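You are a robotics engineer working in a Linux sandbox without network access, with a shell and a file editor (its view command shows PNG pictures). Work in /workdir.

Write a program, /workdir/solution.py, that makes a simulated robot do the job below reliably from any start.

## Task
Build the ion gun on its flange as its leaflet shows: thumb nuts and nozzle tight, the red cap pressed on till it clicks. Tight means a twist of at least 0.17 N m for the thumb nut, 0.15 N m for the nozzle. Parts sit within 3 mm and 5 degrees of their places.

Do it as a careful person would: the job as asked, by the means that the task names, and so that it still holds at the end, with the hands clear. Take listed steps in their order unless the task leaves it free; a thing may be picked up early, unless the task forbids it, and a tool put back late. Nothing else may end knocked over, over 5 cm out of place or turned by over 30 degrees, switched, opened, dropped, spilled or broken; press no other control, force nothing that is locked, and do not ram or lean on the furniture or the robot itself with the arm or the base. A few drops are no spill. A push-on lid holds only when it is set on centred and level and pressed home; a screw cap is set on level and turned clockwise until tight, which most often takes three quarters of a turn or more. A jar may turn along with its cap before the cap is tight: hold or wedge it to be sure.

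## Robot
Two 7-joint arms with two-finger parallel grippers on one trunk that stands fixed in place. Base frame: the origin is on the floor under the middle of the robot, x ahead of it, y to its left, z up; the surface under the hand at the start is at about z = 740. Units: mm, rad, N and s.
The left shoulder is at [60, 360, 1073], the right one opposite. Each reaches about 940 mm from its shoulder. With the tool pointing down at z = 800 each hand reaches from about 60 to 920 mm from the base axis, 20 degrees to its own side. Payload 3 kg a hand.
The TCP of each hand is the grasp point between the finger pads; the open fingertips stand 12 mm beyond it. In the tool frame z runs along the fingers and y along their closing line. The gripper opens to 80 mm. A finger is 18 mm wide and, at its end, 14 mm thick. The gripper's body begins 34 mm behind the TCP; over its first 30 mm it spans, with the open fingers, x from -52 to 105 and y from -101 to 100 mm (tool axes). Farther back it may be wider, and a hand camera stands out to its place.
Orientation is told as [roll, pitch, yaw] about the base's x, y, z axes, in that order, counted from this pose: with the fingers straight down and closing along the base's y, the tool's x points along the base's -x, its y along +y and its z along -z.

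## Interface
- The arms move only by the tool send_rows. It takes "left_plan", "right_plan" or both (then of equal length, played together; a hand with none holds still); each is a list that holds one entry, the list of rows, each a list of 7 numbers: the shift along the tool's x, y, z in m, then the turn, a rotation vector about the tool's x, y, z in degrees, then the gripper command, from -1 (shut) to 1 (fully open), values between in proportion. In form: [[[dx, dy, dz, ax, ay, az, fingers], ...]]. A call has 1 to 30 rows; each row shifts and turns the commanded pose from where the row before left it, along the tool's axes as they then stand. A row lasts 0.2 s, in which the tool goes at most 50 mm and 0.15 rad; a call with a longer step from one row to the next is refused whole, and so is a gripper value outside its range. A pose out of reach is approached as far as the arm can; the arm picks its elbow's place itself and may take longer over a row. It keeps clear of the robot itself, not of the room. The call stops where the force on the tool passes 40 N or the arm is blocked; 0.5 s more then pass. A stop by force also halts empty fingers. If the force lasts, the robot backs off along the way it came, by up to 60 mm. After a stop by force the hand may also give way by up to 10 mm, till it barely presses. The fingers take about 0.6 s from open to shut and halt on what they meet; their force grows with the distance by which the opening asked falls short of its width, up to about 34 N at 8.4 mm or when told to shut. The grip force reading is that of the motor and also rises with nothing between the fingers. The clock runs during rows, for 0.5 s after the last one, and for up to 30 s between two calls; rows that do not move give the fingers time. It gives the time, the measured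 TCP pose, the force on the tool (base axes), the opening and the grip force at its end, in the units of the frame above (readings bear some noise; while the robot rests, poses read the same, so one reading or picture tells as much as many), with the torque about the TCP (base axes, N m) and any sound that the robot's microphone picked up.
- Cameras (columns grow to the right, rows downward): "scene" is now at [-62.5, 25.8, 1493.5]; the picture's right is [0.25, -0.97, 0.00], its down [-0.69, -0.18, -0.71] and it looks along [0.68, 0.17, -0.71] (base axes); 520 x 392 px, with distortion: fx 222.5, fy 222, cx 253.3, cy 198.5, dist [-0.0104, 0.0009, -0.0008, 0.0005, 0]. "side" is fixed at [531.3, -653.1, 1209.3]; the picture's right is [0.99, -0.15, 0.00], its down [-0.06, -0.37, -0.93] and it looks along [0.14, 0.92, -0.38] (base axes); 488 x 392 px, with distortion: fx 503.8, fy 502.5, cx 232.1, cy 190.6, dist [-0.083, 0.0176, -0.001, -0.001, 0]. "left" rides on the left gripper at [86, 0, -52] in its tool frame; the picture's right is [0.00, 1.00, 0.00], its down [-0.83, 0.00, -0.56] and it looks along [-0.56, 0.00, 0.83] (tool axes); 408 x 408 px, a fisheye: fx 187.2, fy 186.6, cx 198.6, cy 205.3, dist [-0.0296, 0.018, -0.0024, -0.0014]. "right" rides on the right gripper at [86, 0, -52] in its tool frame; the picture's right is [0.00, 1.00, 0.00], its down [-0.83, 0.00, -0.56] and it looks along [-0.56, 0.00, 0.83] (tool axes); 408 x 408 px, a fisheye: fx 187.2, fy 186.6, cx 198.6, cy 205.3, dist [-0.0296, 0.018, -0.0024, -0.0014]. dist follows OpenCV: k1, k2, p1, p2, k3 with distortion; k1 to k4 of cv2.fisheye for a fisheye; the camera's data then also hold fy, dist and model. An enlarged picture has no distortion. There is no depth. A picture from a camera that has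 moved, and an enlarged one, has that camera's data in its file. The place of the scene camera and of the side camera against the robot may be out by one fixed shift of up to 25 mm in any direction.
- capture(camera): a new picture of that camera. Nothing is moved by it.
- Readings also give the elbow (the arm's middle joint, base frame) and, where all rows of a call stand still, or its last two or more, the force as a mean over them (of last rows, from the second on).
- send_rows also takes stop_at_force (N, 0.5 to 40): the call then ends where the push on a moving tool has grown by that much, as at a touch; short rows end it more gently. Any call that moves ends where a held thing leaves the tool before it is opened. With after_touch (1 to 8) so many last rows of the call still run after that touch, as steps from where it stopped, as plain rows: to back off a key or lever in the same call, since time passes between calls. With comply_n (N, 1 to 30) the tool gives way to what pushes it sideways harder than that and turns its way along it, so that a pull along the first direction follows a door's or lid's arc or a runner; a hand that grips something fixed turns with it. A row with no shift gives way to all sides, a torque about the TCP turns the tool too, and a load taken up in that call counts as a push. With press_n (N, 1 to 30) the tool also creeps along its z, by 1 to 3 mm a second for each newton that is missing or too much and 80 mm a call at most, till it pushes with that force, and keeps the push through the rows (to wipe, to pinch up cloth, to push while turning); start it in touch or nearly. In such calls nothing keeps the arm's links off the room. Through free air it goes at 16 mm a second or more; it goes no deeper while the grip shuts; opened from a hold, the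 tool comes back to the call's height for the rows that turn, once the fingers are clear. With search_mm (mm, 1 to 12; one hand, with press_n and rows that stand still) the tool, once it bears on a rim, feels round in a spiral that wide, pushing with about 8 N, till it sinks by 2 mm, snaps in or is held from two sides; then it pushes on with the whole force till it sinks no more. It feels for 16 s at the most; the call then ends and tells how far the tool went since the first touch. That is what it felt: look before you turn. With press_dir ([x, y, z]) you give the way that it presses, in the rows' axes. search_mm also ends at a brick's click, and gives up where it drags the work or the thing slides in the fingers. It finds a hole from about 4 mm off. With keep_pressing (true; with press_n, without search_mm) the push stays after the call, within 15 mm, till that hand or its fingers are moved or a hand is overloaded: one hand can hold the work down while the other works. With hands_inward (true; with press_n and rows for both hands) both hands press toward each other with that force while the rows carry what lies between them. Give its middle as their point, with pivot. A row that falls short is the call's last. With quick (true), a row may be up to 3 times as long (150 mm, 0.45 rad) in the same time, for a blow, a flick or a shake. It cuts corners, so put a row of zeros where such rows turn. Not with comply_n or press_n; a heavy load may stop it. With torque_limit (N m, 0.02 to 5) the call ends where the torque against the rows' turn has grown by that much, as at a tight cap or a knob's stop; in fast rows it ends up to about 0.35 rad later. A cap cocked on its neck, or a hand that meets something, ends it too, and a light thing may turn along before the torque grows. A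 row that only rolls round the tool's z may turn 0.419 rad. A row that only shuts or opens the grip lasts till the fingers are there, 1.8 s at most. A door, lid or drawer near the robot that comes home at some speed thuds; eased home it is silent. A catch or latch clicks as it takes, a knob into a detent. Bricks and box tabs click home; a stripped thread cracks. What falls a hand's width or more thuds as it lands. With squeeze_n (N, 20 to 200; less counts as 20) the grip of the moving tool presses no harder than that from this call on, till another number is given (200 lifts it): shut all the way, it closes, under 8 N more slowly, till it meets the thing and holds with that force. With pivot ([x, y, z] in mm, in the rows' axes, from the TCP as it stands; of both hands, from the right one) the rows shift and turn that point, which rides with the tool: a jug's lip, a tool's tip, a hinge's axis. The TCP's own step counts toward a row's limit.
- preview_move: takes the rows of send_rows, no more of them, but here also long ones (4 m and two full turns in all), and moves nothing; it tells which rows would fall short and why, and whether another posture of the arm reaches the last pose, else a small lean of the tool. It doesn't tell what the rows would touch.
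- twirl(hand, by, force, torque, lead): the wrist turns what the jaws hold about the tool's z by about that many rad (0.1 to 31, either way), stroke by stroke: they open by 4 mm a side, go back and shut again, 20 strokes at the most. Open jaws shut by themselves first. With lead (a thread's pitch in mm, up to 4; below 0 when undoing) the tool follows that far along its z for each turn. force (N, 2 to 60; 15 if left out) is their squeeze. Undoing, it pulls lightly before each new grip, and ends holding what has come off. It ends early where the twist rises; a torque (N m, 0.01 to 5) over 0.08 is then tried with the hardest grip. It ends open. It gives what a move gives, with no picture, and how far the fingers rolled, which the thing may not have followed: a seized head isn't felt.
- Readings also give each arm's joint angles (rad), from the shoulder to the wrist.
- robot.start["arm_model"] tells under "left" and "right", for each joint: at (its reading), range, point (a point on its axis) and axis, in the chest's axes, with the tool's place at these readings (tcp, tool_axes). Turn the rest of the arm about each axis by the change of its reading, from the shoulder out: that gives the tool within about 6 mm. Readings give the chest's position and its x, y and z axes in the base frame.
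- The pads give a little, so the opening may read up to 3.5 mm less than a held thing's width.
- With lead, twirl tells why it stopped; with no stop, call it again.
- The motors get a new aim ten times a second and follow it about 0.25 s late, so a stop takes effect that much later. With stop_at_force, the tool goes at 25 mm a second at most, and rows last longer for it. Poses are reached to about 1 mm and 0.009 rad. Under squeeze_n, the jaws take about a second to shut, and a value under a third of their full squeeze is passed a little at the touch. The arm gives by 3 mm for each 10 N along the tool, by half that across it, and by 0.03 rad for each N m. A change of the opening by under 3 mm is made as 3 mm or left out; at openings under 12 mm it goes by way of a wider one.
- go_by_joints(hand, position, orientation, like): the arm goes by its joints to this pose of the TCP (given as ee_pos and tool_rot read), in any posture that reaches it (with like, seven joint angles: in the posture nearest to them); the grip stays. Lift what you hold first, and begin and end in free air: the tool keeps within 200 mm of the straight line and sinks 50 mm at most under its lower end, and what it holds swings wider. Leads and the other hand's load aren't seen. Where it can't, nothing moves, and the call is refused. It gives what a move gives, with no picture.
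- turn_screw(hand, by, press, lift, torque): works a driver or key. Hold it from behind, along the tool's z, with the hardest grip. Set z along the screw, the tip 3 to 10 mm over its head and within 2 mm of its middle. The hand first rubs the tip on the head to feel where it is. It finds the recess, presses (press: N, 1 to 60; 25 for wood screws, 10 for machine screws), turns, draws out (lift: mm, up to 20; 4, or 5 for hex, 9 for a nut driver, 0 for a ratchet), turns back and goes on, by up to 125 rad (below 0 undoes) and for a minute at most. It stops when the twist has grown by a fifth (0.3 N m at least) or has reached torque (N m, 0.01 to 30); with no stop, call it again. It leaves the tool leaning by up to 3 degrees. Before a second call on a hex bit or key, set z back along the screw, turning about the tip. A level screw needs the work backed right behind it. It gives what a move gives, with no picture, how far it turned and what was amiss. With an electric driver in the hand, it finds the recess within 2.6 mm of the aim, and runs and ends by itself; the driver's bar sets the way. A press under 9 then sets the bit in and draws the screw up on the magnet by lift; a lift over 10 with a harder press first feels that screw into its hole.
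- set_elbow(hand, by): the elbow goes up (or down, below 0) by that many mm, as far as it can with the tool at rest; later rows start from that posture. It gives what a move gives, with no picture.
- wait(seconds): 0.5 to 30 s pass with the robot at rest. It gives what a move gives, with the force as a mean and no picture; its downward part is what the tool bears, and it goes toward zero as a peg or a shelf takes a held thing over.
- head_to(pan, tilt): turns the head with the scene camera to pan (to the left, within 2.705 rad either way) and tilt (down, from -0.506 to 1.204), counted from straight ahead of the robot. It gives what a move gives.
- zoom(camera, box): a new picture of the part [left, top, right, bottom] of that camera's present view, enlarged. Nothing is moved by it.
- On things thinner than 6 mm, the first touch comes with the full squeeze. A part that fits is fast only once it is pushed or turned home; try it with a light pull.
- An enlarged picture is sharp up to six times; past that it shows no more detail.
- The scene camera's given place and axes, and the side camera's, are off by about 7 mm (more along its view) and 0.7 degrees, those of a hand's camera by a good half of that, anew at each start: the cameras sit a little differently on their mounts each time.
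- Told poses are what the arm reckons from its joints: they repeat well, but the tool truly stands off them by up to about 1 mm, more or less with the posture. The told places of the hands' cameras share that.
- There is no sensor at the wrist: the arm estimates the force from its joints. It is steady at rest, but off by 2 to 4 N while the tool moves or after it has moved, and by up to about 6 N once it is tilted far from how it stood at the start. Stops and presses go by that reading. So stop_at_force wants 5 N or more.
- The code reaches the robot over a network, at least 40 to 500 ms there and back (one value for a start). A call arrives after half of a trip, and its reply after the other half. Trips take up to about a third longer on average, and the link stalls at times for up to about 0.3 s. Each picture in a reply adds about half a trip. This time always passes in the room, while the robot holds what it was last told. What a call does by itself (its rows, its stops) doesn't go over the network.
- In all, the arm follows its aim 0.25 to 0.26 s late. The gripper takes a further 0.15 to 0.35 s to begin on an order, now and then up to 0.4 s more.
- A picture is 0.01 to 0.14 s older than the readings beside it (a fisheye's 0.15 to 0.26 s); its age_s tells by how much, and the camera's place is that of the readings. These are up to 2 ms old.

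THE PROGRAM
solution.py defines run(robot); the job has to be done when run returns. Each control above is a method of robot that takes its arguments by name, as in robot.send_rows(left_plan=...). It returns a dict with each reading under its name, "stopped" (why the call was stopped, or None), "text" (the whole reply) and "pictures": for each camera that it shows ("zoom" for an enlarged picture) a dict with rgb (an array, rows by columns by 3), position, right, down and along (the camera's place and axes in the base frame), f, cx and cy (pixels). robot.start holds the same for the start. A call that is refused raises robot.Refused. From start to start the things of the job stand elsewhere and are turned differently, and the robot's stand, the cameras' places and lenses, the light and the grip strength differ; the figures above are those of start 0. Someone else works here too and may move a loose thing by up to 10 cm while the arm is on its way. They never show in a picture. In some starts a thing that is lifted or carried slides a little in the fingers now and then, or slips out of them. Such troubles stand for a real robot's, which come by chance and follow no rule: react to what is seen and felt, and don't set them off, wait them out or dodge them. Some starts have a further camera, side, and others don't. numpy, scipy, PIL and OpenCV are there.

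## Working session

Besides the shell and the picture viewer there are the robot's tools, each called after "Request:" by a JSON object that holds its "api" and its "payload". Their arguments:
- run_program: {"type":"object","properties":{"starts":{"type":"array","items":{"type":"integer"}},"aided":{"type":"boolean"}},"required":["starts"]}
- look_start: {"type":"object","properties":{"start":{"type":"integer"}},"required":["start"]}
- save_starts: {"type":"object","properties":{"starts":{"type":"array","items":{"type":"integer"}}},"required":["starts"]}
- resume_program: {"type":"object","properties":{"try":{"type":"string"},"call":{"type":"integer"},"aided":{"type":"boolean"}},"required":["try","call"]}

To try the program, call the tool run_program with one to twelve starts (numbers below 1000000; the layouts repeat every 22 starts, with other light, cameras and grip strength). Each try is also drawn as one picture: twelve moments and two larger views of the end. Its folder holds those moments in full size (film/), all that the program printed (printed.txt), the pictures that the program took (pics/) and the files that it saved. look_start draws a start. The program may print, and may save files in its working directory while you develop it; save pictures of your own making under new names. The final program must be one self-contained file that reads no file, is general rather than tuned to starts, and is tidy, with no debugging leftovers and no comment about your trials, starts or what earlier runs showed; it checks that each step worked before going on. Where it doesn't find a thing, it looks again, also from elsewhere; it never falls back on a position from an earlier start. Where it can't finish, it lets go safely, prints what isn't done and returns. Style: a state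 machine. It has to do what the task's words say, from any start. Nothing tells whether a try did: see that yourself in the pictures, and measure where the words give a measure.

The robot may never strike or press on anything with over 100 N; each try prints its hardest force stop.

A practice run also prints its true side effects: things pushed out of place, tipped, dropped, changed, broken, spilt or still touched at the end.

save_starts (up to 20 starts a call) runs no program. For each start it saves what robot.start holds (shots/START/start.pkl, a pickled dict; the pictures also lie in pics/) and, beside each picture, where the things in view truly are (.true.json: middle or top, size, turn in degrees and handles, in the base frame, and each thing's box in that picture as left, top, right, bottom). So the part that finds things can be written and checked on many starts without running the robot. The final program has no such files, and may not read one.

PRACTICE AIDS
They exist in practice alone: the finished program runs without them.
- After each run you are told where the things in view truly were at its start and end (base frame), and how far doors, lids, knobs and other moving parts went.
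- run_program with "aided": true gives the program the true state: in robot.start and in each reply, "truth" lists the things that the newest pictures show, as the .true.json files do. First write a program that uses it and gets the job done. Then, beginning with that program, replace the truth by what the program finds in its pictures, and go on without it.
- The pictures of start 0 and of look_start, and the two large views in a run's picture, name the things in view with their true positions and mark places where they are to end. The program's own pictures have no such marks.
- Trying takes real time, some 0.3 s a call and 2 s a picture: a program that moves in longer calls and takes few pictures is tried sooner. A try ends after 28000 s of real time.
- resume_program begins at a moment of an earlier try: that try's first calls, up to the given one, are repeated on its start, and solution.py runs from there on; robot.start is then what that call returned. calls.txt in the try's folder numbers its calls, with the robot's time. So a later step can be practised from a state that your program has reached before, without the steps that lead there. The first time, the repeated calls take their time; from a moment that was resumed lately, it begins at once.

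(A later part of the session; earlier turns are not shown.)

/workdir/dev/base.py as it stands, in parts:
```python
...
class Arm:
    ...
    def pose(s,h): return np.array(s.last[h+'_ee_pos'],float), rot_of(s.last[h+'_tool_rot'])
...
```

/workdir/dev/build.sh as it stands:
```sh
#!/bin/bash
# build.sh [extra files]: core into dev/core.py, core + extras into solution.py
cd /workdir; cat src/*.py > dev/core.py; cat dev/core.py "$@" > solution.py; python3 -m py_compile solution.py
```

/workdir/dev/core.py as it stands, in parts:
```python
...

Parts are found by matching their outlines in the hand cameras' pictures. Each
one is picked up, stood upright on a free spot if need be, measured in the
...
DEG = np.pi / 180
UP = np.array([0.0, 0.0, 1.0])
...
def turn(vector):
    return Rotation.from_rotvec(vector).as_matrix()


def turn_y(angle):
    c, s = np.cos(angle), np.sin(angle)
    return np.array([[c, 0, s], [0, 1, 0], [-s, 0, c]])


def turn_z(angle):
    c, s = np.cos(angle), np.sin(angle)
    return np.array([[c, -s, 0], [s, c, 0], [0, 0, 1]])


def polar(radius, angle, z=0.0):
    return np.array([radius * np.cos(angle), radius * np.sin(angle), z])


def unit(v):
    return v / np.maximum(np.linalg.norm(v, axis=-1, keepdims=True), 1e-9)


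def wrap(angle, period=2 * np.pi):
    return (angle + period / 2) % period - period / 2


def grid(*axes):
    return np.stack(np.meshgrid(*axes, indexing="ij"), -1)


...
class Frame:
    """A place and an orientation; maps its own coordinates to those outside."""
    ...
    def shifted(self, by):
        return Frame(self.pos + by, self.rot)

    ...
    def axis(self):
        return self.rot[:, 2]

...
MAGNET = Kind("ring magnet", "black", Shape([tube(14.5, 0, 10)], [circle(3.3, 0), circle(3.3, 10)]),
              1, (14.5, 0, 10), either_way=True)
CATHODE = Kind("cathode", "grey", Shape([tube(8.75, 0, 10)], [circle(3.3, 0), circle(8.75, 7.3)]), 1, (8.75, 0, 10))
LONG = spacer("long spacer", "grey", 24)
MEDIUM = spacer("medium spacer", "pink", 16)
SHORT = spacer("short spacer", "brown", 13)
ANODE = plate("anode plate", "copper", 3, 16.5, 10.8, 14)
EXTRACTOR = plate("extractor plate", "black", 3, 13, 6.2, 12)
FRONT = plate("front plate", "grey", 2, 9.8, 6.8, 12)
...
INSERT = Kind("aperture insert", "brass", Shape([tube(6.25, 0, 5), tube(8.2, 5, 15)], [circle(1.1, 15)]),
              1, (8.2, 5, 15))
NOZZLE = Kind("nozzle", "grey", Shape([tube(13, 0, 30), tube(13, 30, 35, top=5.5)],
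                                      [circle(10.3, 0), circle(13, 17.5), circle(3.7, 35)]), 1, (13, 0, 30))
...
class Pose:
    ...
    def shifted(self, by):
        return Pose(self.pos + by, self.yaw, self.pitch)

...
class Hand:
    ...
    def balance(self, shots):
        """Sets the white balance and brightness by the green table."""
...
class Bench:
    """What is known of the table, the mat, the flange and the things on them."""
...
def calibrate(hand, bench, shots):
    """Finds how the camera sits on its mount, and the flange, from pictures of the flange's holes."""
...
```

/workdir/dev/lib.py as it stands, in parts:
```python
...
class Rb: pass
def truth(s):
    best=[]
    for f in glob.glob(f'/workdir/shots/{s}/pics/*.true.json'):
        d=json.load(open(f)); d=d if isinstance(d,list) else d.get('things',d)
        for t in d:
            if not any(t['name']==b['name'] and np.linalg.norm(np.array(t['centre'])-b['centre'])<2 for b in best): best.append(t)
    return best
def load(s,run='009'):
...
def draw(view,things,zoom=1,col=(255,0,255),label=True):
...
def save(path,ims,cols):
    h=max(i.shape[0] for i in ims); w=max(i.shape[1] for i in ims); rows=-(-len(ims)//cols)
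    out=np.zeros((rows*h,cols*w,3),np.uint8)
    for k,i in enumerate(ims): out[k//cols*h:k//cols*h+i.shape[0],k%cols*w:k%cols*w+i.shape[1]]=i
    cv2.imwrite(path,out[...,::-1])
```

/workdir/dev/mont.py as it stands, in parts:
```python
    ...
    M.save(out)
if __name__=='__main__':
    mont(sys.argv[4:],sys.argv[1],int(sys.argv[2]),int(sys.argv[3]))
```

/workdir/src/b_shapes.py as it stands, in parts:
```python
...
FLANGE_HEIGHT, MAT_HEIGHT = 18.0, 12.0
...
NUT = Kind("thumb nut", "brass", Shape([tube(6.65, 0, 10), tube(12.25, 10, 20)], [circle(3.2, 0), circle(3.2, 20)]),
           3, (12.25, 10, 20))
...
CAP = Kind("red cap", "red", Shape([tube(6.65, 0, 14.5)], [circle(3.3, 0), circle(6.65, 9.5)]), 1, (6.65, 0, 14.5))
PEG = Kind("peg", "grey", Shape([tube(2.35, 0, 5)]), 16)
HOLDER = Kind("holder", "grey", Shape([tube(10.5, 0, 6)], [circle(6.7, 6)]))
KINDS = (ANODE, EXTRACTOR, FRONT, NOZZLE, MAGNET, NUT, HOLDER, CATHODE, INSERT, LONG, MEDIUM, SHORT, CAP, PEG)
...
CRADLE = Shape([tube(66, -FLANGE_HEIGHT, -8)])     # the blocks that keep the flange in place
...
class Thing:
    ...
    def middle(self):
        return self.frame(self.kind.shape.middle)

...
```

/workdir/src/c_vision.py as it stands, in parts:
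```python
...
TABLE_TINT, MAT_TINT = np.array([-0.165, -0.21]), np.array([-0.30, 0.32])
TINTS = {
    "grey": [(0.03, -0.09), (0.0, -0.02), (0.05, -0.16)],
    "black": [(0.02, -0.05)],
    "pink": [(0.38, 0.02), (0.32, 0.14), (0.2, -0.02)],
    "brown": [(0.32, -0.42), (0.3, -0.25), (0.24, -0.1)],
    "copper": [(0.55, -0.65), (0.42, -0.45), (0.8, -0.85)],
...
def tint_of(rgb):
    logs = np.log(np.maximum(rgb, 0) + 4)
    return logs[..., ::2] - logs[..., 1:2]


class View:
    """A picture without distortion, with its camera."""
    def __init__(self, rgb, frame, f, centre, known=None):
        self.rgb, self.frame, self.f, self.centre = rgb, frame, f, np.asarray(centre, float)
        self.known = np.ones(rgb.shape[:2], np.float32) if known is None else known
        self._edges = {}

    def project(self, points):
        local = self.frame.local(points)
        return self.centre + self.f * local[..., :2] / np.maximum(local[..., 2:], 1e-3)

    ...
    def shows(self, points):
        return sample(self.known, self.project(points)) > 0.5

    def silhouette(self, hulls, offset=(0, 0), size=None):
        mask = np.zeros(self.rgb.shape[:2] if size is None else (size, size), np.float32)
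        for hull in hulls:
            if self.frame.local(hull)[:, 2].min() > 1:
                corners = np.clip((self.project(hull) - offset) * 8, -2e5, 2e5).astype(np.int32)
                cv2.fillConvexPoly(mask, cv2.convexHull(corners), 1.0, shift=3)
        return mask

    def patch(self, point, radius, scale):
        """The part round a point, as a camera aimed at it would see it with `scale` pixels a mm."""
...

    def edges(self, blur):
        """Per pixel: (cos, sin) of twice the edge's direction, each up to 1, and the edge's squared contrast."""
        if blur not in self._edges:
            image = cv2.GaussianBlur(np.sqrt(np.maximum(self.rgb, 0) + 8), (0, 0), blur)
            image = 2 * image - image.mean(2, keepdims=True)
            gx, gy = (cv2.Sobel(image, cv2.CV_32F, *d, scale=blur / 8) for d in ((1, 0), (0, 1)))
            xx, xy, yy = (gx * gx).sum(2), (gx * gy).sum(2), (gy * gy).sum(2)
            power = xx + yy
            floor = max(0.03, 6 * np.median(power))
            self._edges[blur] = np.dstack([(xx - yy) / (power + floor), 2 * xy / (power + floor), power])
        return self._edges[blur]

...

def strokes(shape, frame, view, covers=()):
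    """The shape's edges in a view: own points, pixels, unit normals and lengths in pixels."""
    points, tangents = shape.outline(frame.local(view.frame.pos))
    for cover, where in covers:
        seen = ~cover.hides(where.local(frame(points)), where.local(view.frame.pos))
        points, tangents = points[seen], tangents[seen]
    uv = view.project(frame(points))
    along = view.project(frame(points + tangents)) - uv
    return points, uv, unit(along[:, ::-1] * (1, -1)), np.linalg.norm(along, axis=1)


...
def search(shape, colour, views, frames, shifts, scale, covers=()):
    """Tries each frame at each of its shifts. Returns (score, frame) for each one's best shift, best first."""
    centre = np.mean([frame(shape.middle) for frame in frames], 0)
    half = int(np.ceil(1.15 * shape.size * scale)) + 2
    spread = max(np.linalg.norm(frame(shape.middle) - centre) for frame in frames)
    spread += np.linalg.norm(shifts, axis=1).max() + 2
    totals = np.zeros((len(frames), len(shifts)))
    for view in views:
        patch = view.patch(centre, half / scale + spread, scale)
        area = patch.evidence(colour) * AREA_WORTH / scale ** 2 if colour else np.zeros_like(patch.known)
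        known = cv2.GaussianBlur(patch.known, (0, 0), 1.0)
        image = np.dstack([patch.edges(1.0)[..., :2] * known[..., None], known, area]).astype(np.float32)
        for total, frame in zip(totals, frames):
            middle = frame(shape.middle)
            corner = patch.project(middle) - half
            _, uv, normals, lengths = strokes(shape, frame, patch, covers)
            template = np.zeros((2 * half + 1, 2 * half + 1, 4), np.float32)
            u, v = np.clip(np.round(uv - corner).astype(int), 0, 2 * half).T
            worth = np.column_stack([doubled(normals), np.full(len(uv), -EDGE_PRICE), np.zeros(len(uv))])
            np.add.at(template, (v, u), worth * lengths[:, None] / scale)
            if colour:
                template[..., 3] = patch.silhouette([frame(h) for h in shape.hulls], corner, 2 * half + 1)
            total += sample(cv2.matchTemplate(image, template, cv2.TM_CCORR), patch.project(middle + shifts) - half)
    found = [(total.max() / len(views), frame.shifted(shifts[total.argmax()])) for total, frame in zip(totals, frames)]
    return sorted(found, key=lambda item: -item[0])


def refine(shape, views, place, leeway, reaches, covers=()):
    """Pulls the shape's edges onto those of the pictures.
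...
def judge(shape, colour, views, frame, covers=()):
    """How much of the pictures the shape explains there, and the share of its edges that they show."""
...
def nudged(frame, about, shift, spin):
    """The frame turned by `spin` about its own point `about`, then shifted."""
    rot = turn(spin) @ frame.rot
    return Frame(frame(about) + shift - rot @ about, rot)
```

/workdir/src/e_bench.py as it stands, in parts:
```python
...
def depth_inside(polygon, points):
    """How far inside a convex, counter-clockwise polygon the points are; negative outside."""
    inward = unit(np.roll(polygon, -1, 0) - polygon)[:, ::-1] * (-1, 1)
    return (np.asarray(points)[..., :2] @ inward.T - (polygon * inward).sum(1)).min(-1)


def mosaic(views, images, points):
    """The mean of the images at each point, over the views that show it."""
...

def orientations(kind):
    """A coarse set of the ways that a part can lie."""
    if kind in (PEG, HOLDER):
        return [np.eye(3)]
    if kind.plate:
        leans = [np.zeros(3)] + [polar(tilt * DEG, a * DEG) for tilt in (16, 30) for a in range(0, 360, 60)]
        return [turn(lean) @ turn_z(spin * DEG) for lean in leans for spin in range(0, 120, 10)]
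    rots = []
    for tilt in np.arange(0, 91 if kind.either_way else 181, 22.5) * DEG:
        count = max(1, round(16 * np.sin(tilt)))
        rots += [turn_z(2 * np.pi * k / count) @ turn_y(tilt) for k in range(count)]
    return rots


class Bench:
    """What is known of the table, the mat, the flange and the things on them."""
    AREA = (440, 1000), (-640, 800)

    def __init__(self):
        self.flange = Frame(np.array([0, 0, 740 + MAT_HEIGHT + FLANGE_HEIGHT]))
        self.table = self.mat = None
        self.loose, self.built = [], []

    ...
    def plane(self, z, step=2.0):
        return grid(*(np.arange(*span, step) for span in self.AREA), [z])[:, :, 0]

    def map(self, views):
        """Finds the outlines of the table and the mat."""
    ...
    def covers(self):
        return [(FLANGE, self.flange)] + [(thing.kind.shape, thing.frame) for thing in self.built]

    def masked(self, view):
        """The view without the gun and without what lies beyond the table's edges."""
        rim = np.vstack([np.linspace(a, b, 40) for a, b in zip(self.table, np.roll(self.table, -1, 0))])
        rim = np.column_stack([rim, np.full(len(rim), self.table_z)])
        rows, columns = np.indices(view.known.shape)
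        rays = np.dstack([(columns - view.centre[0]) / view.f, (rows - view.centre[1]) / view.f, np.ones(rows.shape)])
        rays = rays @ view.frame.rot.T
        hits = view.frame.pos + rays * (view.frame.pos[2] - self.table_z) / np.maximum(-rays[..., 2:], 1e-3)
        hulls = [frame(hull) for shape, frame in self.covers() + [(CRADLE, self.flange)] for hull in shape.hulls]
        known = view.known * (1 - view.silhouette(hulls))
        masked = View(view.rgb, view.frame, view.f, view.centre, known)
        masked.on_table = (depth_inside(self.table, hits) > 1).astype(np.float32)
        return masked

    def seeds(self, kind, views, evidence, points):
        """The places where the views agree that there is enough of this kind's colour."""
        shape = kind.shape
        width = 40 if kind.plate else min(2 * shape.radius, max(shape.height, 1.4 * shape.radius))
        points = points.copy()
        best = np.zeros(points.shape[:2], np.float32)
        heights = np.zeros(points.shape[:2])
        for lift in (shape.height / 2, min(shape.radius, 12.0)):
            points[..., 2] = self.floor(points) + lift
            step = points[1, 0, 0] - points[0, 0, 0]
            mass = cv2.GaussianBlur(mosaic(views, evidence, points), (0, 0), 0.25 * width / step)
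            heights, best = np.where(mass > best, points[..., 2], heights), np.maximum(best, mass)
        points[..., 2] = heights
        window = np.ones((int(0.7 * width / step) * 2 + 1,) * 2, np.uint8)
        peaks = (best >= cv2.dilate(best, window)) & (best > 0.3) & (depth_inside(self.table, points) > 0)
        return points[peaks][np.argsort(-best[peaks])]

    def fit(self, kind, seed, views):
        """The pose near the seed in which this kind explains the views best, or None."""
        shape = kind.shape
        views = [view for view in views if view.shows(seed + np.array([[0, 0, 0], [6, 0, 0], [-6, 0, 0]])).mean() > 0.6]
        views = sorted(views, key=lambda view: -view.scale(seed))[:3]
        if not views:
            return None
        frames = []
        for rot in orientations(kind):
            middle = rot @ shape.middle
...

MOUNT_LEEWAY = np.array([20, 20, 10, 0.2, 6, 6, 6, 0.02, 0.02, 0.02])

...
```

```bash
cd /workdir
python3 - <<'EOF'
p='/workdir/src/e_bench.py'; s=open(p).read()
a=s.index('def orientations('); b=s.index('class Bench')
s=s[:a]+'''def orientations(kind):
    """The ways that a part can lie, coarsely: first the usual ones, then those that lean on something."""
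    if kind in (PEG, HOLDER):
        return [[np.eye(3)]]
    if kind.plate:
        leans = [polar(tilt * DEG, a * DEG) for tilt in (14, 28) for a in range(0, 360, 45)]
        return [[turn(lean) @ turn_z(spin * DEG) for lean in group for spin in range(0, 120, step)]
                for group, step in (([np.zeros(3)], 6), (leans, 12))]

    def tilted(tilts):
        counts = [(tilt, max(1, round(16 * np.sin(tilt * DEG)))) for tilt in tilts if tilt <= 90 or not kind.either_way]
        return [turn_z(2 * np.pi * k / count) @ turn_y(tilt * DEG) for tilt, count in counts for k in range(count)]
    return [tilted((0, 90, 180)), tilted((22, 45, 68, 112, 135, 158))]


'''+s[b:]
a=s.index('    def masked('); b=s.index('MOUNT_LEEWAY = ')
s=s[:a]+'''    def masked(self, view):
        """The view without the gun."""
        hulls = [frame(hull) for shape, frame in self.covers() + [(CRADLE, self.flange)] for hull in shape.hulls]
        return view.without(view.silhouette(hulls))

    def seeds(self, kind, views, points):
        """The places where the views agree that there is enough of this kind's colour."""
        shape = kind.shape
        width = 40 if kind.plate else min(2 * shape.radius, max(shape.height, 1.4 * shape.radius))
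        step = points[1, 0, 0] - points[0, 0, 0]
        evidence = [np.maximum(view.evidence(kind.colour), 0) for view in views]
        points, floor = points.copy(), self.floor(points)
        on_table = depth_inside(self.table, points) > 0
        masses, lifts = [], np.array([shape.height / 2, min(shape.radius, 12.0)])
        for lift in lifts:
            points[..., 2] = floor + lift
            masses.append(cv2.GaussianBlur(mosaic(views, evidence, points) * on_table, (0, 0), 0.25 * width / step))
        points[..., 2], mass = floor + lifts[np.argmax(masses, 0)], np.max(masses, 0)
        window = np.ones((int(0.7 * width / step) * 2 + 1,) * 2, np.uint8)
        peaks = (mass >= cv2.dilate(mass, window)) & (mass > 0.3) & on_table
        return points[peaks][np.argsort(-mass[peaks])]

    def fit(self, kind, seed, views):
        """The pose near the seed in which this kind explains the views best, or None."""
        shape = kind.shape
        around = seed + grid(*[np.array([-0.5, 0, 0.5]) * shape.radius] * 2, [0]).reshape(-1, 3)
        views = sorted((view for view in views if view.shows(around).mean() > 0.4),
                       key=lambda view: -view.scale(seed) * view.shows(around).mean() ** 2)[:3]
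        if not views:
            return None
        scale = np.clip(min(view.scale(seed) for view in views), 1.5, 3.5)
        patches = [view.patch(seed, shape.size + 16, scale) for view in views]
        offsets = np.arange(-1, 1.01, 0.1) * np.clip(0.6 * shape.size, 4, 14)
        edge = depth_inside(self.mat, seed)
        levels = [0.0] if edge < -shape.size - 5 else [MAT_HEIGHT] if edge > shape.size else [0, 4, 8, MAT_HEIGHT]
        best = None
        for rots in orientations(kind):
            frames = [Frame(np.r_[(seed - rot @ shape.middle)[:2], self.table_z - (shape.corners @ rot[2]).min()], rot)
                      for rot in rots]
            coarse = search(shape, kind.colour, views, frames, grid(offsets, offsets, levels).reshape(-1, 3),
                            np.clip(16 / shape.size, 0.7, 1.6))
            things = [self.polish(kind, frame, patches) for _, frame in coarse[:4]]
            best = max(things + [best] * bool(best), key=lambda thing: thing.score)
            if best.match > 0.85 or best.score < 0:
                break
        return best

    def polish(self, kind, frame, views):
        """Refines a pose. One that rests flat or on its side is preferred to one that leans."""
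        shape = kind.shape

        def settled(start, leeway, reaches):
            def place(values, _=None):
                return nudged(start, shape.middle, values[:3], values[3:])
            found = place(refine(shape, views, place, leeway, reaches))
            score, match = judge(shape, kind.colour, views, found)
            corners = found(shape.corners)
            gap = (corners[:, 2] - self.floor(corners, -1.5)).min()
            return Thing(kind, found, score - 4 * max(0, abs(gap) - 1.5), match)

        best = settled(frame, [3, 3, 2, 0.3, 0.3, 0.3], (2.5, 1.8, 1.2, 0.8, 0.6))
        frame = best.frame
        lean = wrap(frame.tilt, np.pi / 2)
        if abs(lean) < 15 * DEG:
            frame = nudged(frame, shape.middle, np.zeros(3), lean * unit(np.cross(frame.axis, UP)))
            frame = frame.shifted((self.floor(best.middle) - frame(shape.corners)[:, 2].min()) * UP)
            resting = settled(frame, [2, 2, 0.3, 1e-4, 1e-4, 0.3], (1.5, 1.0, 0.6))
            if resting.score > 0.93 * best.score:
                best = resting
        if kind.either_way and best.frame.axis[2] < 0:
            best.frame = Frame(best.frame((0, 0, shape.height)), best.frame.rot @ turn_y(np.pi))
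        return best

    def detect(self, views, kinds, points, expected=()):
        """The things that the views show over a grid of points. Those expected are tried where they were."""
        views, things = [self.masked(view) for view in views], []

        def take_best(trials, least_match):
            nonlocal views
            for trial in sorted(filter(None, trials), key=lambda trial: -trial.score):
                shape, colour = trial.kind.shape, trial.kind.colour
                hulls = [trial.frame(hull) for hull in shape.hulls]
                inside = trial.middle + 0.6 * (trial.skin - trial.middle)
                unexplained = np.mean([view.shows(inside).mean() for view in views if whole(view, trial)] or [1])
                if trial.match > least_match and trial.score > 0 and unexplained > 0.4 \\
                        and not any(thing.contains(inside) for thing in things):
                    things.append(trial)
                    views = [view.without(view.silhouette(hulls) * (view.evidence(colour) > -0.2)) for view in views]

        take_best([self.polish(thing.kind, thing.frame, views) for thing in expected], 0.7)
        for group in ([kind for kind in kinds if kind.plate], [kind for kind in kinds if not kind.plate]):
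            take_best([self.fit(kind, seed, views) for kind in group for seed in self.seeds(kind, views, points)], 0.35)
        return things


def whole(view, thing):
    uv = view.project(thing.middle)
    return (uv > 0).all() and (uv < view.known.shape[::-1]).all()


'''+s[b:]
open(p,'w').write(s)

p='/workdir/src/b_shapes.py'; s=open(p).read()
s=s.rstrip('\n')+'''

    def contains(self, points):
        """Whether any of the points lies inside it."""
        local = self.frame.local(points)
        r0, r1, z0, z1, x, y = self.kind.shape.tubes.T[..., None]
        inside = np.hypot(local[:, 0] - x, local[:, 1] - y) < np.maximum(r0, r1)
        return bool((inside & (local[:, 2] > z0 - 1) & (local[:, 2] < z1 + 1)).any())


'''
open(p,'w').write(s)

p='/workdir/src/c_vision.py'; s=open(p).read()
s=s.replace('''        self._edges = {}

''','''        self._worked_out = {}

    def without(self, mask):
        """The same view, with the masked pixels counted as unknown."""
        view = View(self.rgb, self.frame, self.f, self.centre, (self.known * (1 - mask)).astype(np.float32))
        view._worked_out = self._worked_out
        return view

''')
a=s.index('    def edges(self, blur)'); b=s.index('def strokes(')
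s=s[:a]+'''    def edges(self):
        """Per pixel: (cos, sin) of twice the edge's direction, each up to 1, and the edge's squared contrast."""
        if "edges" not in self._worked_out:
            image = cv2.GaussianBlur(np.sqrt(np.maximum(self.rgb, 0) + 8), (0, 0), 1.0)
            image = 2 * image - image.mean(2, keepdims=True)
            gx, gy = (cv2.Sobel(image, cv2.CV_32F, *d, scale=1 / 8) for d in ((1, 0), (0, 1)))
            xx, xy, yy = (gx * gx).sum(2), (gx * gy).sum(2), (gy * gy).sum(2)
            power = xx + yy
            floor = max(0.03, 6 * np.median(power))
            self._worked_out["edges"] = np.dstack([(xx - yy) / (power + floor), 2 * xy / (power + floor), power])
        return self._worked_out["edges"]

    def ground(self):
        """How far each pixel's tint is from the table's and from the mat's."""
        tint = tint_of(cv2.GaussianBlur(self.rgb, (0, 0), 0.7))
        return np.linalg.norm(tint - TABLE_TINT, axis=2), np.linalg.norm(tint - MAT_TINT, axis=2)

    def evidence(self, colour):
        """1 where a pixel has a part's colour, -1 where it is table or mat, in between for other things."""
        if colour not in self._worked_out:
            rgb = cv2.GaussianBlur(self.rgb, (0, 0), 0.7)
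            tint = tint_of(rgb)
            span = MAT_TINT - TABLE_TINT
            share = np.clip((tint - TABLE_TINT) @ span / (span @ span), 0, 1)
            off_ground = np.linalg.norm(tint - TABLE_TINT - share[..., None] * span, axis=2) / (1 + 0.7 * share)
            solid = np.clip((off_ground - 0.06) / 0.07, 0, 1)
            off = np.min([np.linalg.norm(tint - t, axis=2) / (0.11 + 0.12 * np.hypot(*t)) for t in TINTS[colour]], 0)
            own = np.clip(1.8 - off, 0, 1)
            if colour in ("grey", "black"):
                dark = np.clip((85 - rgb.mean(2)) / 20, 0, 1)
                own *= dark if colour == "black" else 1 - 0.7 * dark
            self._worked_out[colour] = (solid * (0.6 + 1.4 * own) - 1).astype(np.float32)
        return self._worked_out[colour] * self.known


'''+s[b:]
s=s.replace('edges(1.0)','edges()')
open(p,'w').write(s)
EOF
cat > dev/t_det.py <<'EOF'
from lib import *
verbose=len(sys.argv)==2
for s in map(int,sys.argv[1:]):
    D,H,b,views=load(s); t0=time.process_time(); things=b.detect(views,KINDS,b.plane(0.0)); T=truth(s)
    print('start',s,'time',round(time.process_time()-t0,1),{k.name:n for k in KINDS if (n:=sum(t.kind is k for t in things))!=k.count})
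    for t in things:
        near=min(T,key=lambda x:np.linalg.norm(x['centre']-t.middle)); d=near['centre']-t.middle
        ok=np.linalg.norm(d)<(13 if t.kind.plate else 9)
        if t.kind is PEG and not ok: continue
        if verbose or t.match<.7 or (ok and near['name']!=t.kind.name) or 8<t.frame.tilt/DEG or (not ok and t.kind not in(NUT,CAP,HOLDER)):
          print(f"  {t.kind.name:16s}{t.middle.round(0)} tilt {t.frame.tilt/DEG:4.0f} sc {t.score:5.0f} m {t.match:.2f}", (f"{'ok ' if near['name']==t.kind.name else 'WRONG '+near['name']} {d.round(1)} tilt {near['tilt']}" if ok else ''))
    for x in T:
        if not any(np.linalg.norm(x['centre']-t.middle)<13 for t in things): print('  MISSED',x['name'],x['centre'],x['tilt'])
    save(f'/tmp/det{s}.png',[draw(v,things) for v in views],4)
    pickle.dump([(t.kind.name,t.frame.pos,t.frame.rot,t.score,t.match) for t in things],open(f'/tmp/things{s}.pkl','wb'))
EOF
dev/build.sh && cd dev && export OMP_NUM_THREADS=1 OPENBLAS_NUM_THREADS=1 && (python3 t_det.py 1 2 6 7 8 10 > /tmp/a.txt 2>&1 & python3 t_det.py 12 15 17 18 19 > /tmp/b.txt 2>&1; wait); cat /tmp/a.txt /tmp/b.txt
```

```text
start 1 time 45.5 {'cathode': 2, 'long spacer': 5, 'peg': 10}
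  front plate     [747. 248. 758.] tilt    0 sc   554 m 0.68 ok  [10.4  2.2 -0.1] tilt 0
  anode plate     [538. 354. 771.] tilt   29 sc   553 m 0.57 
  extractor plate [740. 368. 758.] tilt    0 sc   526 m 0.66 ok  [10.4  1.7  0.2] tilt 0
  nozzle          [616. -12. 765.] tilt   90 sc   147 m 0.57 
  long spacer     [558. 298. 758.] tilt   90 sc    96 m 0.75 
  cathode         [554. 321. 761.] tilt   90 sc    41 m 0.42 
  long spacer     [549. 384. 758.] tilt   90 sc    26 m 0.42 
  MISSED anode plate [526.0, 364.0, 755.0] 16
start 2 time 38.1 {'long spacer': 6, 'peg': 7}
  anode plate     [641. 280. 760.] tilt    0 sc   555 m 0.68 ok  [10.  -0.8 -1.4] tilt 0
  front plate     [761. 157. 759.] tilt    0 sc   459 m 0.62 ok  [ 8.4  0.7 -1. ] tilt 0
  extractor plate [765. 278. 760.] tilt    0 sc   457 m 0.62 ok  [10.8 -0.1 -1.7] tilt 0
  thumb nut       [ 751. -326.  751.] tilt  180 sc   158 m 0.83 ok  [-0.4  0.7 -0.6] tilt 180
  long spacer     [577. 313. 760.] tilt   90 sc    93 m 0.75 
  nozzle          [543. -36. 754.] tilt   90 sc    89 m 0.55 
  aperture insert [581. 334. 761.] tilt  180 sc    88 m 0.82 ok  [-0.5 -0.3 -1.8] tilt 0
  medium spacer   [ 552. -141.  748.] tilt   90 sc    88 m 0.91 ok  [-0.7 -0.  -1.9] tilt 90
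  long spacer     [577. 271. 764.] tilt   69 sc    84 m 0.62 
  long spacer     [577. 227. 760.] tilt   90 sc    74 m 0.59 
  long spacer     [ 870. -123.  753.] tilt    0 sc    70 m 0.67 ok  [-0.4  0.5 -0.8] tilt 0
start 6 time 41.9 {'cathode': 5, 'long spacer': 5, 'medium spacer': 4, 'peg': 8}
  front plate     [780. 130. 759.] tilt    0 sc   571 m 0.66 ok  [10.2  0.4 -1.4] tilt 0
  extractor plate [795. 249. 759.] tilt    0 sc   538 m 0.66 ok  [10.5 -0.3 -1.4] tilt 0
  nozzle          [610. -70. 765.] tilt   90 sc   152 m 0.66 
  thumb nut       [ 647. -176.  762.] tilt   16 sc   149 m 0.98 ok  [-2.3  0.8  0.3] tilt 0
  thumb nut       [ 844. -336.  750.] tilt  180 sc   147 m 0.77 
  ring magnet     [610. 274. 758.] tilt    0 sc   143 m 0.61 ok  [-0.3  0.4 -0.9] tilt 0
  cathode         [602.  16. 758.] tilt  179 sc    93 m 0.84 WRONG long spacer [-1.5 -0.3  6.2] tilt 0
  long spacer     [609. 298. 760.] tilt   90 sc    90 m 0.78 
  long spacer     [604. 244. 761.] tilt   72 sc    86 m 0.67 
  cathode         [599. 223. 759.] tilt   17 sc    79 m 0.62 ok  [-0.8  1.5 -1.7] tilt 0
  aperture insert [676. 351. 750.] tilt  160 sc    75 m 0.67 ok  [-0.3 -0.7 -2.1] tilt 90
  long spacer     [ 756. -602.  752.] tilt   74 sc    57 m 0.35 
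  short spacer    [ 697. -324.  748.] tilt   90 sc    52 m 0.72 ok  [ 1.3 -0.2 -1.5] tilt 90
  cathode         [ 938. -610.  750.] tilt   74 sc    40 m 0.41 
  cathode         [ 915. -608.  750.] tilt   74 sc    39 m 0.40 
  cathode         [ 890. -606.  750.] tilt   74 sc    38 m 0.39 
  medium spacer   [600. 210. 761.] tilt   79 sc    28 m 0.59 
start 7 time 35.6 {'long spacer': 6, 'short spacer': 4, 'peg': 10}
  front plate     [746. 236. 759.] tilt    0 sc   527 m 0.67 ok  [10.7  2.2 -1.2] tilt 0
  anode plate     [551. 406. 761.] tilt    0 sc   509 m 0.52 ok  [-9.9  6.2 -4.8] tilt 15
  extractor plate [747. 357. 759.] tilt    0 sc   485 m 0.64 ok  [10.3  1.3 -1.2] tilt 0
  cathode         [648. 330. 759.] tilt   17 sc   121 m 0.98 ok  [-1.4  0.6 -2. ] tilt 0
  long spacer     [543. -26. 748.] tilt   90 sc   115 m 0.94 ok  [-0.4 -1.  -1.9] tilt 90
  nozzle          [537. 211. 754.] tilt   90 sc   103 m 0.50 
  aperture insert [540. 148. 749.] tilt  180 sc    95 m 0.83 ok  [-1.1  1.  -1.8] tilt 0
  ring magnet     [555.  44. 756.] tilt   42 sc    94 m 0.81 ok  [-1.   0.1 -2.1] tilt 45
  long spacer     [561. 297. 760.] tilt   90 sc    90 m 0.77 
  long spacer     [559. 337. 760.] tilt   90 sc    81 m 0.66 
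  long spacer     [558. 364. 762.] tilt   71 sc    75 m 0.64 
  short spacer    [539. 411. 748.] tilt   90 sc    11 m 0.49 WRONG anode plate [1.6 1.3 8.1] tilt 15
start 8 time 37.3 {'long spacer': 6, 'medium spacer': 2, 'short spacer': 5, 'peg': 8}
  extractor plate [793. 289. 759.] tilt    0 sc   541 m 0.65 ok  [10.3 -1.1 -0.6] tilt 0
  front plate     [779. 169. 758.] tilt    0 sc   459 m 0.60 ok  [ 9.5 -0.1  0.3] tilt 0
  nozzle          [554.  21. 753.] tilt   90 sc   125 m 0.58 
  thumb nut       [ 532. -246.  752.] tilt   90 sc   106 m 0.64 ok  [-0.1  0.  -0.3] tilt 90
  medium spacer   [573. 216. 747.] tilt   90 sc    86 m 0.88 ok  [-0.4 -0.8 -0.8] tilt 90
  long spacer     [607. 337. 759.] tilt   90 sc    81 m 0.59 
  long spacer     [600. 254. 759.] tilt   90 sc    81 m 0.58 
  red cap         [612. 304. 762.] tilt   13 sc    71 m 0.87 
  aperture insert [562. 107. 748.] tilt  161 sc    59 m 0.57 ok  [ 0.4 -0.2  0.1] tilt 70
  short spacer    [ 840. -131.  748.] tilt    7 sc    50 m 0.74 WRONG medium spacer [-0.7  0.5  0.5] tilt 0
  short spacer    [604. 294. 759.] tilt   81 sc    28 m 0.56 
  long spacer     [ 482. -382.  747.] tilt   81 sc    26 m 0.75 
start 10 time 38.8 {'nozzle': 2, 'cathode': 5, 'long spacer': 4, 'peg': 10}
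  anode plate     [609. 265. 759.] tilt    0 sc   661 m 0.68 ok  [-2.7 -9.6 -0. ] tilt 0
  front plate     [771.  86. 759.] tilt    0 sc   446 m 0.61 ok  [ 8.6 -0.1 -0.6] tilt 0
  extractor plate [788. 205. 759.] tilt    0 sc   438 m 0.59 ok  [10.  -0.3 -0.6] tilt 0
  nozzle          [ 502. -281.  753.] tilt   85 sc   108 m 0.53 
  long spacer     [595. 172. 759.] tilt   90 sc   105 m 0.83 
  cathode         [ 604. -143.  757.] tilt  180 sc    98 m 0.86 WRONG long spacer [-2.4 -0.   6.9] tilt 0
  aperture insert [547. 183. 748.] tilt  180 sc    98 m 0.91 ok  [-1.3  0.5 -0.6] tilt 180
  red cap         [661.  63. 759.] tilt  180 sc    79 m 0.81 
  long spacer     [597. 199. 759.] tilt   90 sc    75 m 0.59 
  nozzle          [ 701. -640.  759.] tilt   75 sc    60 m 0.41 
  cathode         [ 733. -639.  750.] tilt   68 sc    41 m 0.45 
  cathode         [ 640. -629.  750.] tilt   67 sc    40 m 0.72 
  cathode         [ 661. -631.  750.] tilt   68 sc    37 m 0.65 
start 12 time 37.5 {'cathode': 2, 'long spacer': 6, 'peg': 10}
  anode plate     [654. 412. 760.] tilt   19 sc   658 m 0.73 ok  [ 7.7  2.2 -2.5] tilt 20
  front plate     [808. 207. 760.] tilt    0 sc   565 m 0.68 ok  [ 8.7 -0.9 -2.2] tilt 0
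  extractor plate [826. 326. 759.] tilt    0 sc   456 m 0.62 ok  [ 7.7 -0.7 -1.3] tilt 0
  ring magnet     [598. 158. 757.] tilt    9 sc   135 m 0.79 ok  [ 0.2 -0.3 -4.2] tilt 36
  holder          [659. 253. 757.] tilt   18 sc   115 m 0.98 
  nozzle          [623. 286. 766.] tilt   90 sc   114 m 0.54 
  cathode         [746. 383. 758.] tilt   32 sc    94 m 0.90 ok  [-2.9 -0.4 -1.4] tilt 0
  red cap         [775. 374. 761.] tilt  180 sc    80 m 0.78 
  long spacer     [ 877. -101.  753.] tilt    0 sc    77 m 0.68 ok  [-2.3  2.3 -1.4] tilt 0
  long spacer     [633. 315. 762.] tilt   72 sc    76 m 0.60 
  long spacer     [636. 340. 760.] tilt   62 sc    55 m 0.59 
  long spacer     [670. 710. 748.] tilt   78 sc    54 m 0.36 
  cathode         [863. 682. 750.] tilt   78 sc    23 m 0.48 
start 15 time 46.7 {'anode plate': 0, 'holder': 2, 'cathode': 2, 'long spacer': 4, 'peg': 10}
  front plate     [750. 253. 759.] tilt    0 sc   527 m 0.68 ok  [10.7  1.8 -1.1] tilt 0
  extractor plate [742. 373. 759.] tilt    0 sc   508 m 0.60 ok  [11.5  1.7 -1.4] tilt 0
  thumb nut       [ 647. -121.  761.] tilt   14 sc   146 m 0.95 
  ring magnet     [534. 397. 753.] tilt   35 sc   129 m 0.72 ok  [0.1 0.6 0. ] tilt 38
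  cathode         [630.  -1. 758.] tilt   14 sc   121 m 0.98 ok  [-2.  -1.3 -0.8] tilt 0
  nozzle          [588. 202. 766.] tilt   90 sc   108 m 0.57 
  long spacer     [545.  98. 748.] tilt   90 sc   103 m 0.87 ok  [-0.   0.1 -1.7] tilt 90
  long spacer     [556. 355. 760.] tilt   90 sc    82 m 0.70 
  long spacer     [869. -11. 752.] tilt   12 sc    50 m 0.58 ok  [-2.8 -0.4 -0.1] tilt 0
  cathode         [553. 392. 762.] tilt   90 sc    40 m 0.49 
  holder          [557. 315. 756.] tilt    0 sc    38 m 0.53 
start 17 time 45.6 {'holder': 0, 'cathode': 3, 'long spacer': 5, 'peg': 10}
  front plate     [602.  75. 758.] tilt    0 sc   538 m 0.50 ok  [  4.4 -10.2   0.3] tilt 0
  extractor plate [815. 252. 758.] tilt    0 sc   477 m 0.59 ok  [10.4 -2.2 -0.5] tilt 0
  nozzle          [ 548. -129.  753.] tilt   90 sc   139 m 0.53 
  ring magnet     [612. 270. 753.] tilt   41 sc   118 m 0.54 ok  [-0.2 -1.4  1. ] tilt 45
  long spacer     [630. 304. 759.] tilt   90 sc    86 m 0.75 
  long spacer     [ 874. -190.  752.] tilt    0 sc    75 m 0.69 ok  [ 1.1 -0.8  0.2] tilt 0
  long spacer     [622. 218. 758.] tilt   90 sc    69 m 0.57 
  cathode         [650. 179. 759.] tilt   17 sc    67 m 0.86 
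  cathode         [625. 249. 761.] tilt  104 sc    42 m 0.50 
start 18 time 43.2 {'long spacer': 7, 'peg': 10}
  front plate     [802. 199. 760.] tilt    0 sc   564 m 0.68 ok  [10.9  0.7 -1.7] tilt 0
  extractor plate [821. 318. 758.] tilt    0 sc   442 m 0.61 ok  [9.  0.9 0.1] tilt 0
  nozzle          [596. 239. 758.] tilt  169 sc   123 m 0.63 
  holder          [653. 246. 757.] tilt   17 sc   118 m 0.98 
  red cap         [693. 288. 760.] tilt  180 sc    85 m 0.82 
  long spacer     [632. 367. 768.] tilt   60 sc    76 m 0.66 
  long spacer     [626. 307. 764.] tilt   54 sc    71 m 0.62 
  long spacer     [626. 286. 760.] tilt   90 sc    70 m 0.69 
  long spacer     [630. 332. 760.] tilt   63 sc    67 m 0.60 
  cathode         [570. -42. 750.] tilt   90 sc    39 m 0.51 ok  [-1.8  0.3 -0.8] tilt 85
start 19 time 41.5 {'cathode': 2, 'long spacer': 5, 'peg': 10}
  front plate     [764. 252. 758.] tilt    0 sc   507 m 0.67 ok  [11.   0.8 -0.3] tilt 0
  extractor plate [767. 373. 759.] tilt    0 sc   482 m 0.65 ok  [11.3  0.1 -0.5] tilt 0
  cathode         [555. -37. 745.] tilt  180 sc   117 m 0.92 ok  [-0.1  0.2 -0.2] tilt 180
  nozzle          [694. 346. 765.] tilt   90 sc   115 m 0.56 
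  aperture insert [598. 342. 760.] tilt  180 sc    93 m 0.84 ok  [-0.1 -0.3 -0.7] tilt 0
  long spacer     [579. 317. 759.] tilt   90 sc    87 m 0.79 
  cathode         [565.  11. 747.] tilt  176 sc    83 m 0.81 WRONG long spacer [-0.1 -0.1  4.6] tilt 0
  long spacer     [579. 367. 759.] tilt   90 sc    80 m 0.62 
  long spacer     [578. 402. 753.] tilt   74 sc    66 m 0.72 
```

```bash
cd /workdir/dev && cat > t_close.py <<'EOF'
from lib import *
r=Rb(); r.start=pickle.load(open('../shots/0/start.pkl','rb'))
L=pickle.load(open('../runs/006_start0/log.pkl','rb'))
print([(i,l['name'],round(l['pic']['f'])) for i,l in enumerate(L)])
EOF
python3 t_close.py
```

```text
[(0, 'flange0', 626), (1, 'flange1', 628), (2, 'flange2', 628), (3, 'flange3', 626), (4, 'flange4', 628), (5, 'flange5', 626), (6, 'flange6', 626), (7, 'rods', 626), (8, 'noz0', 1070), (9, 'noz1', 1068), (10, 'cap0', 1070), (11, 'cap1', 1072), (12, 'ring0', 1070), (13, 'ring1', 1070), (14, 'nut0', 1053), (15, 'nut1', 1072), (16, 'cath0', 1068), (17, 'cath1', 1072), (18, 'mag0', 1070), (19, 'mag1', 1070), (20, 'ins0', 1070), (21, 'ins1', 1068), (22, 'long0', 1070), (23, 'long1', 1070), (24, 'med0', 1070), (25, 'med1', 1072), (26, 'short0', 1072), (27, 'short1', 1070), (28, 'ano0', 701), (29, 'ano1', 699), (30, 'ext0', 717), (31, 'ext1', 699), (32, 'fro0', 700), (33, 'fro1', 701)]
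```

```bash
cd /workdir/dev && cat > t_close.py <<'EOF'
from lib import *
r=Rb(); r.start=pickle.load(open('../shots/0/start.pkl','rb'))
L=pickle.load(open('../runs/006_start0/log.pkl','rb'))
D=pickle.load(open('../runs/009_start1/survey.pkl','rb'))
h=Hand(r,'left'); b=Bench(); b.flange=Frame(np.array([694,232,770.]),turn_z(.0))
h.balance([(l['pic'],80) for l in L]+[(r.start['pictures']['left'],80)])
calibrate(h,b,[(l['pic'],80) for l in L[:7]]); b.flange=h.flange
b.mat=np.array([[555,-70],[835,-70],[835,550],[555,550.]]); b.table=b.mat*1
K=dict(noz=NOZZLE,cap=CAP,ring=HOLDER,nut=NUT,cath=CATHODE,mag=MAGNET,ins=INSERT,long=LONG,med=MEDIUM,short=SHORT,ano=ANODE,ext=EXTRACTOR,fro=FRONT)
def get(n):
    V=[h.view((l['pic'],80)) for l in L if l['name'][:-1]==n]
    A=[];B=[]
    for v in V:
        d=unit(v.frame.rot@np.r_[(203.5-v.centre)/v.f,1]); P=np.eye(3)-np.outer(d,d); A.append(P); B.append(P@v.frame.pos)
    seed=np.linalg.solve(sum(A),sum(B)); t=b.fit(K[n],seed,V); t=b.polish(K[n],t.frame,V); print(n,t.frame.pos,t.frame.tilt/DEG,round(t.match,2))
    return t,V
if __name__=='__main__':
    ims=[]
    for n in sys.argv[1:]:
        t,V=get(n)
        for v in V:
            p=v.patch(t.middle,t.kind.shape.size*1.1,250/(t.kind.shape.size*1.1)); p.rgb=np.maximum(p.rgb,0)**.7*5.5; ims.append(draw(p,[t],label=False,col=(0,255,0)))
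    save('/tmp/c.png',ims,4 if len(ims)>6 else 3 if len(ims)>4 else 2)
EOF
python3 t_close.py ano ext fro noz ins cap
```

```text
ano [661.25 416.56 751.98] 0.0005422054212632049 0.69
ext [756.1  477.8  752.32] 0.0007556692618155912 0.58
fro [752.06 358.03 753.42] 1.1549344926124625 0.58
noz [582.19 120.14 765.03] 90.0000214360858 0.65
ins [577.16 487.26 751.92] 2.9315658079272248e-05 0.82
cap [567.24 179.36 751.74] 1.129436371961277e-05 0.96
```

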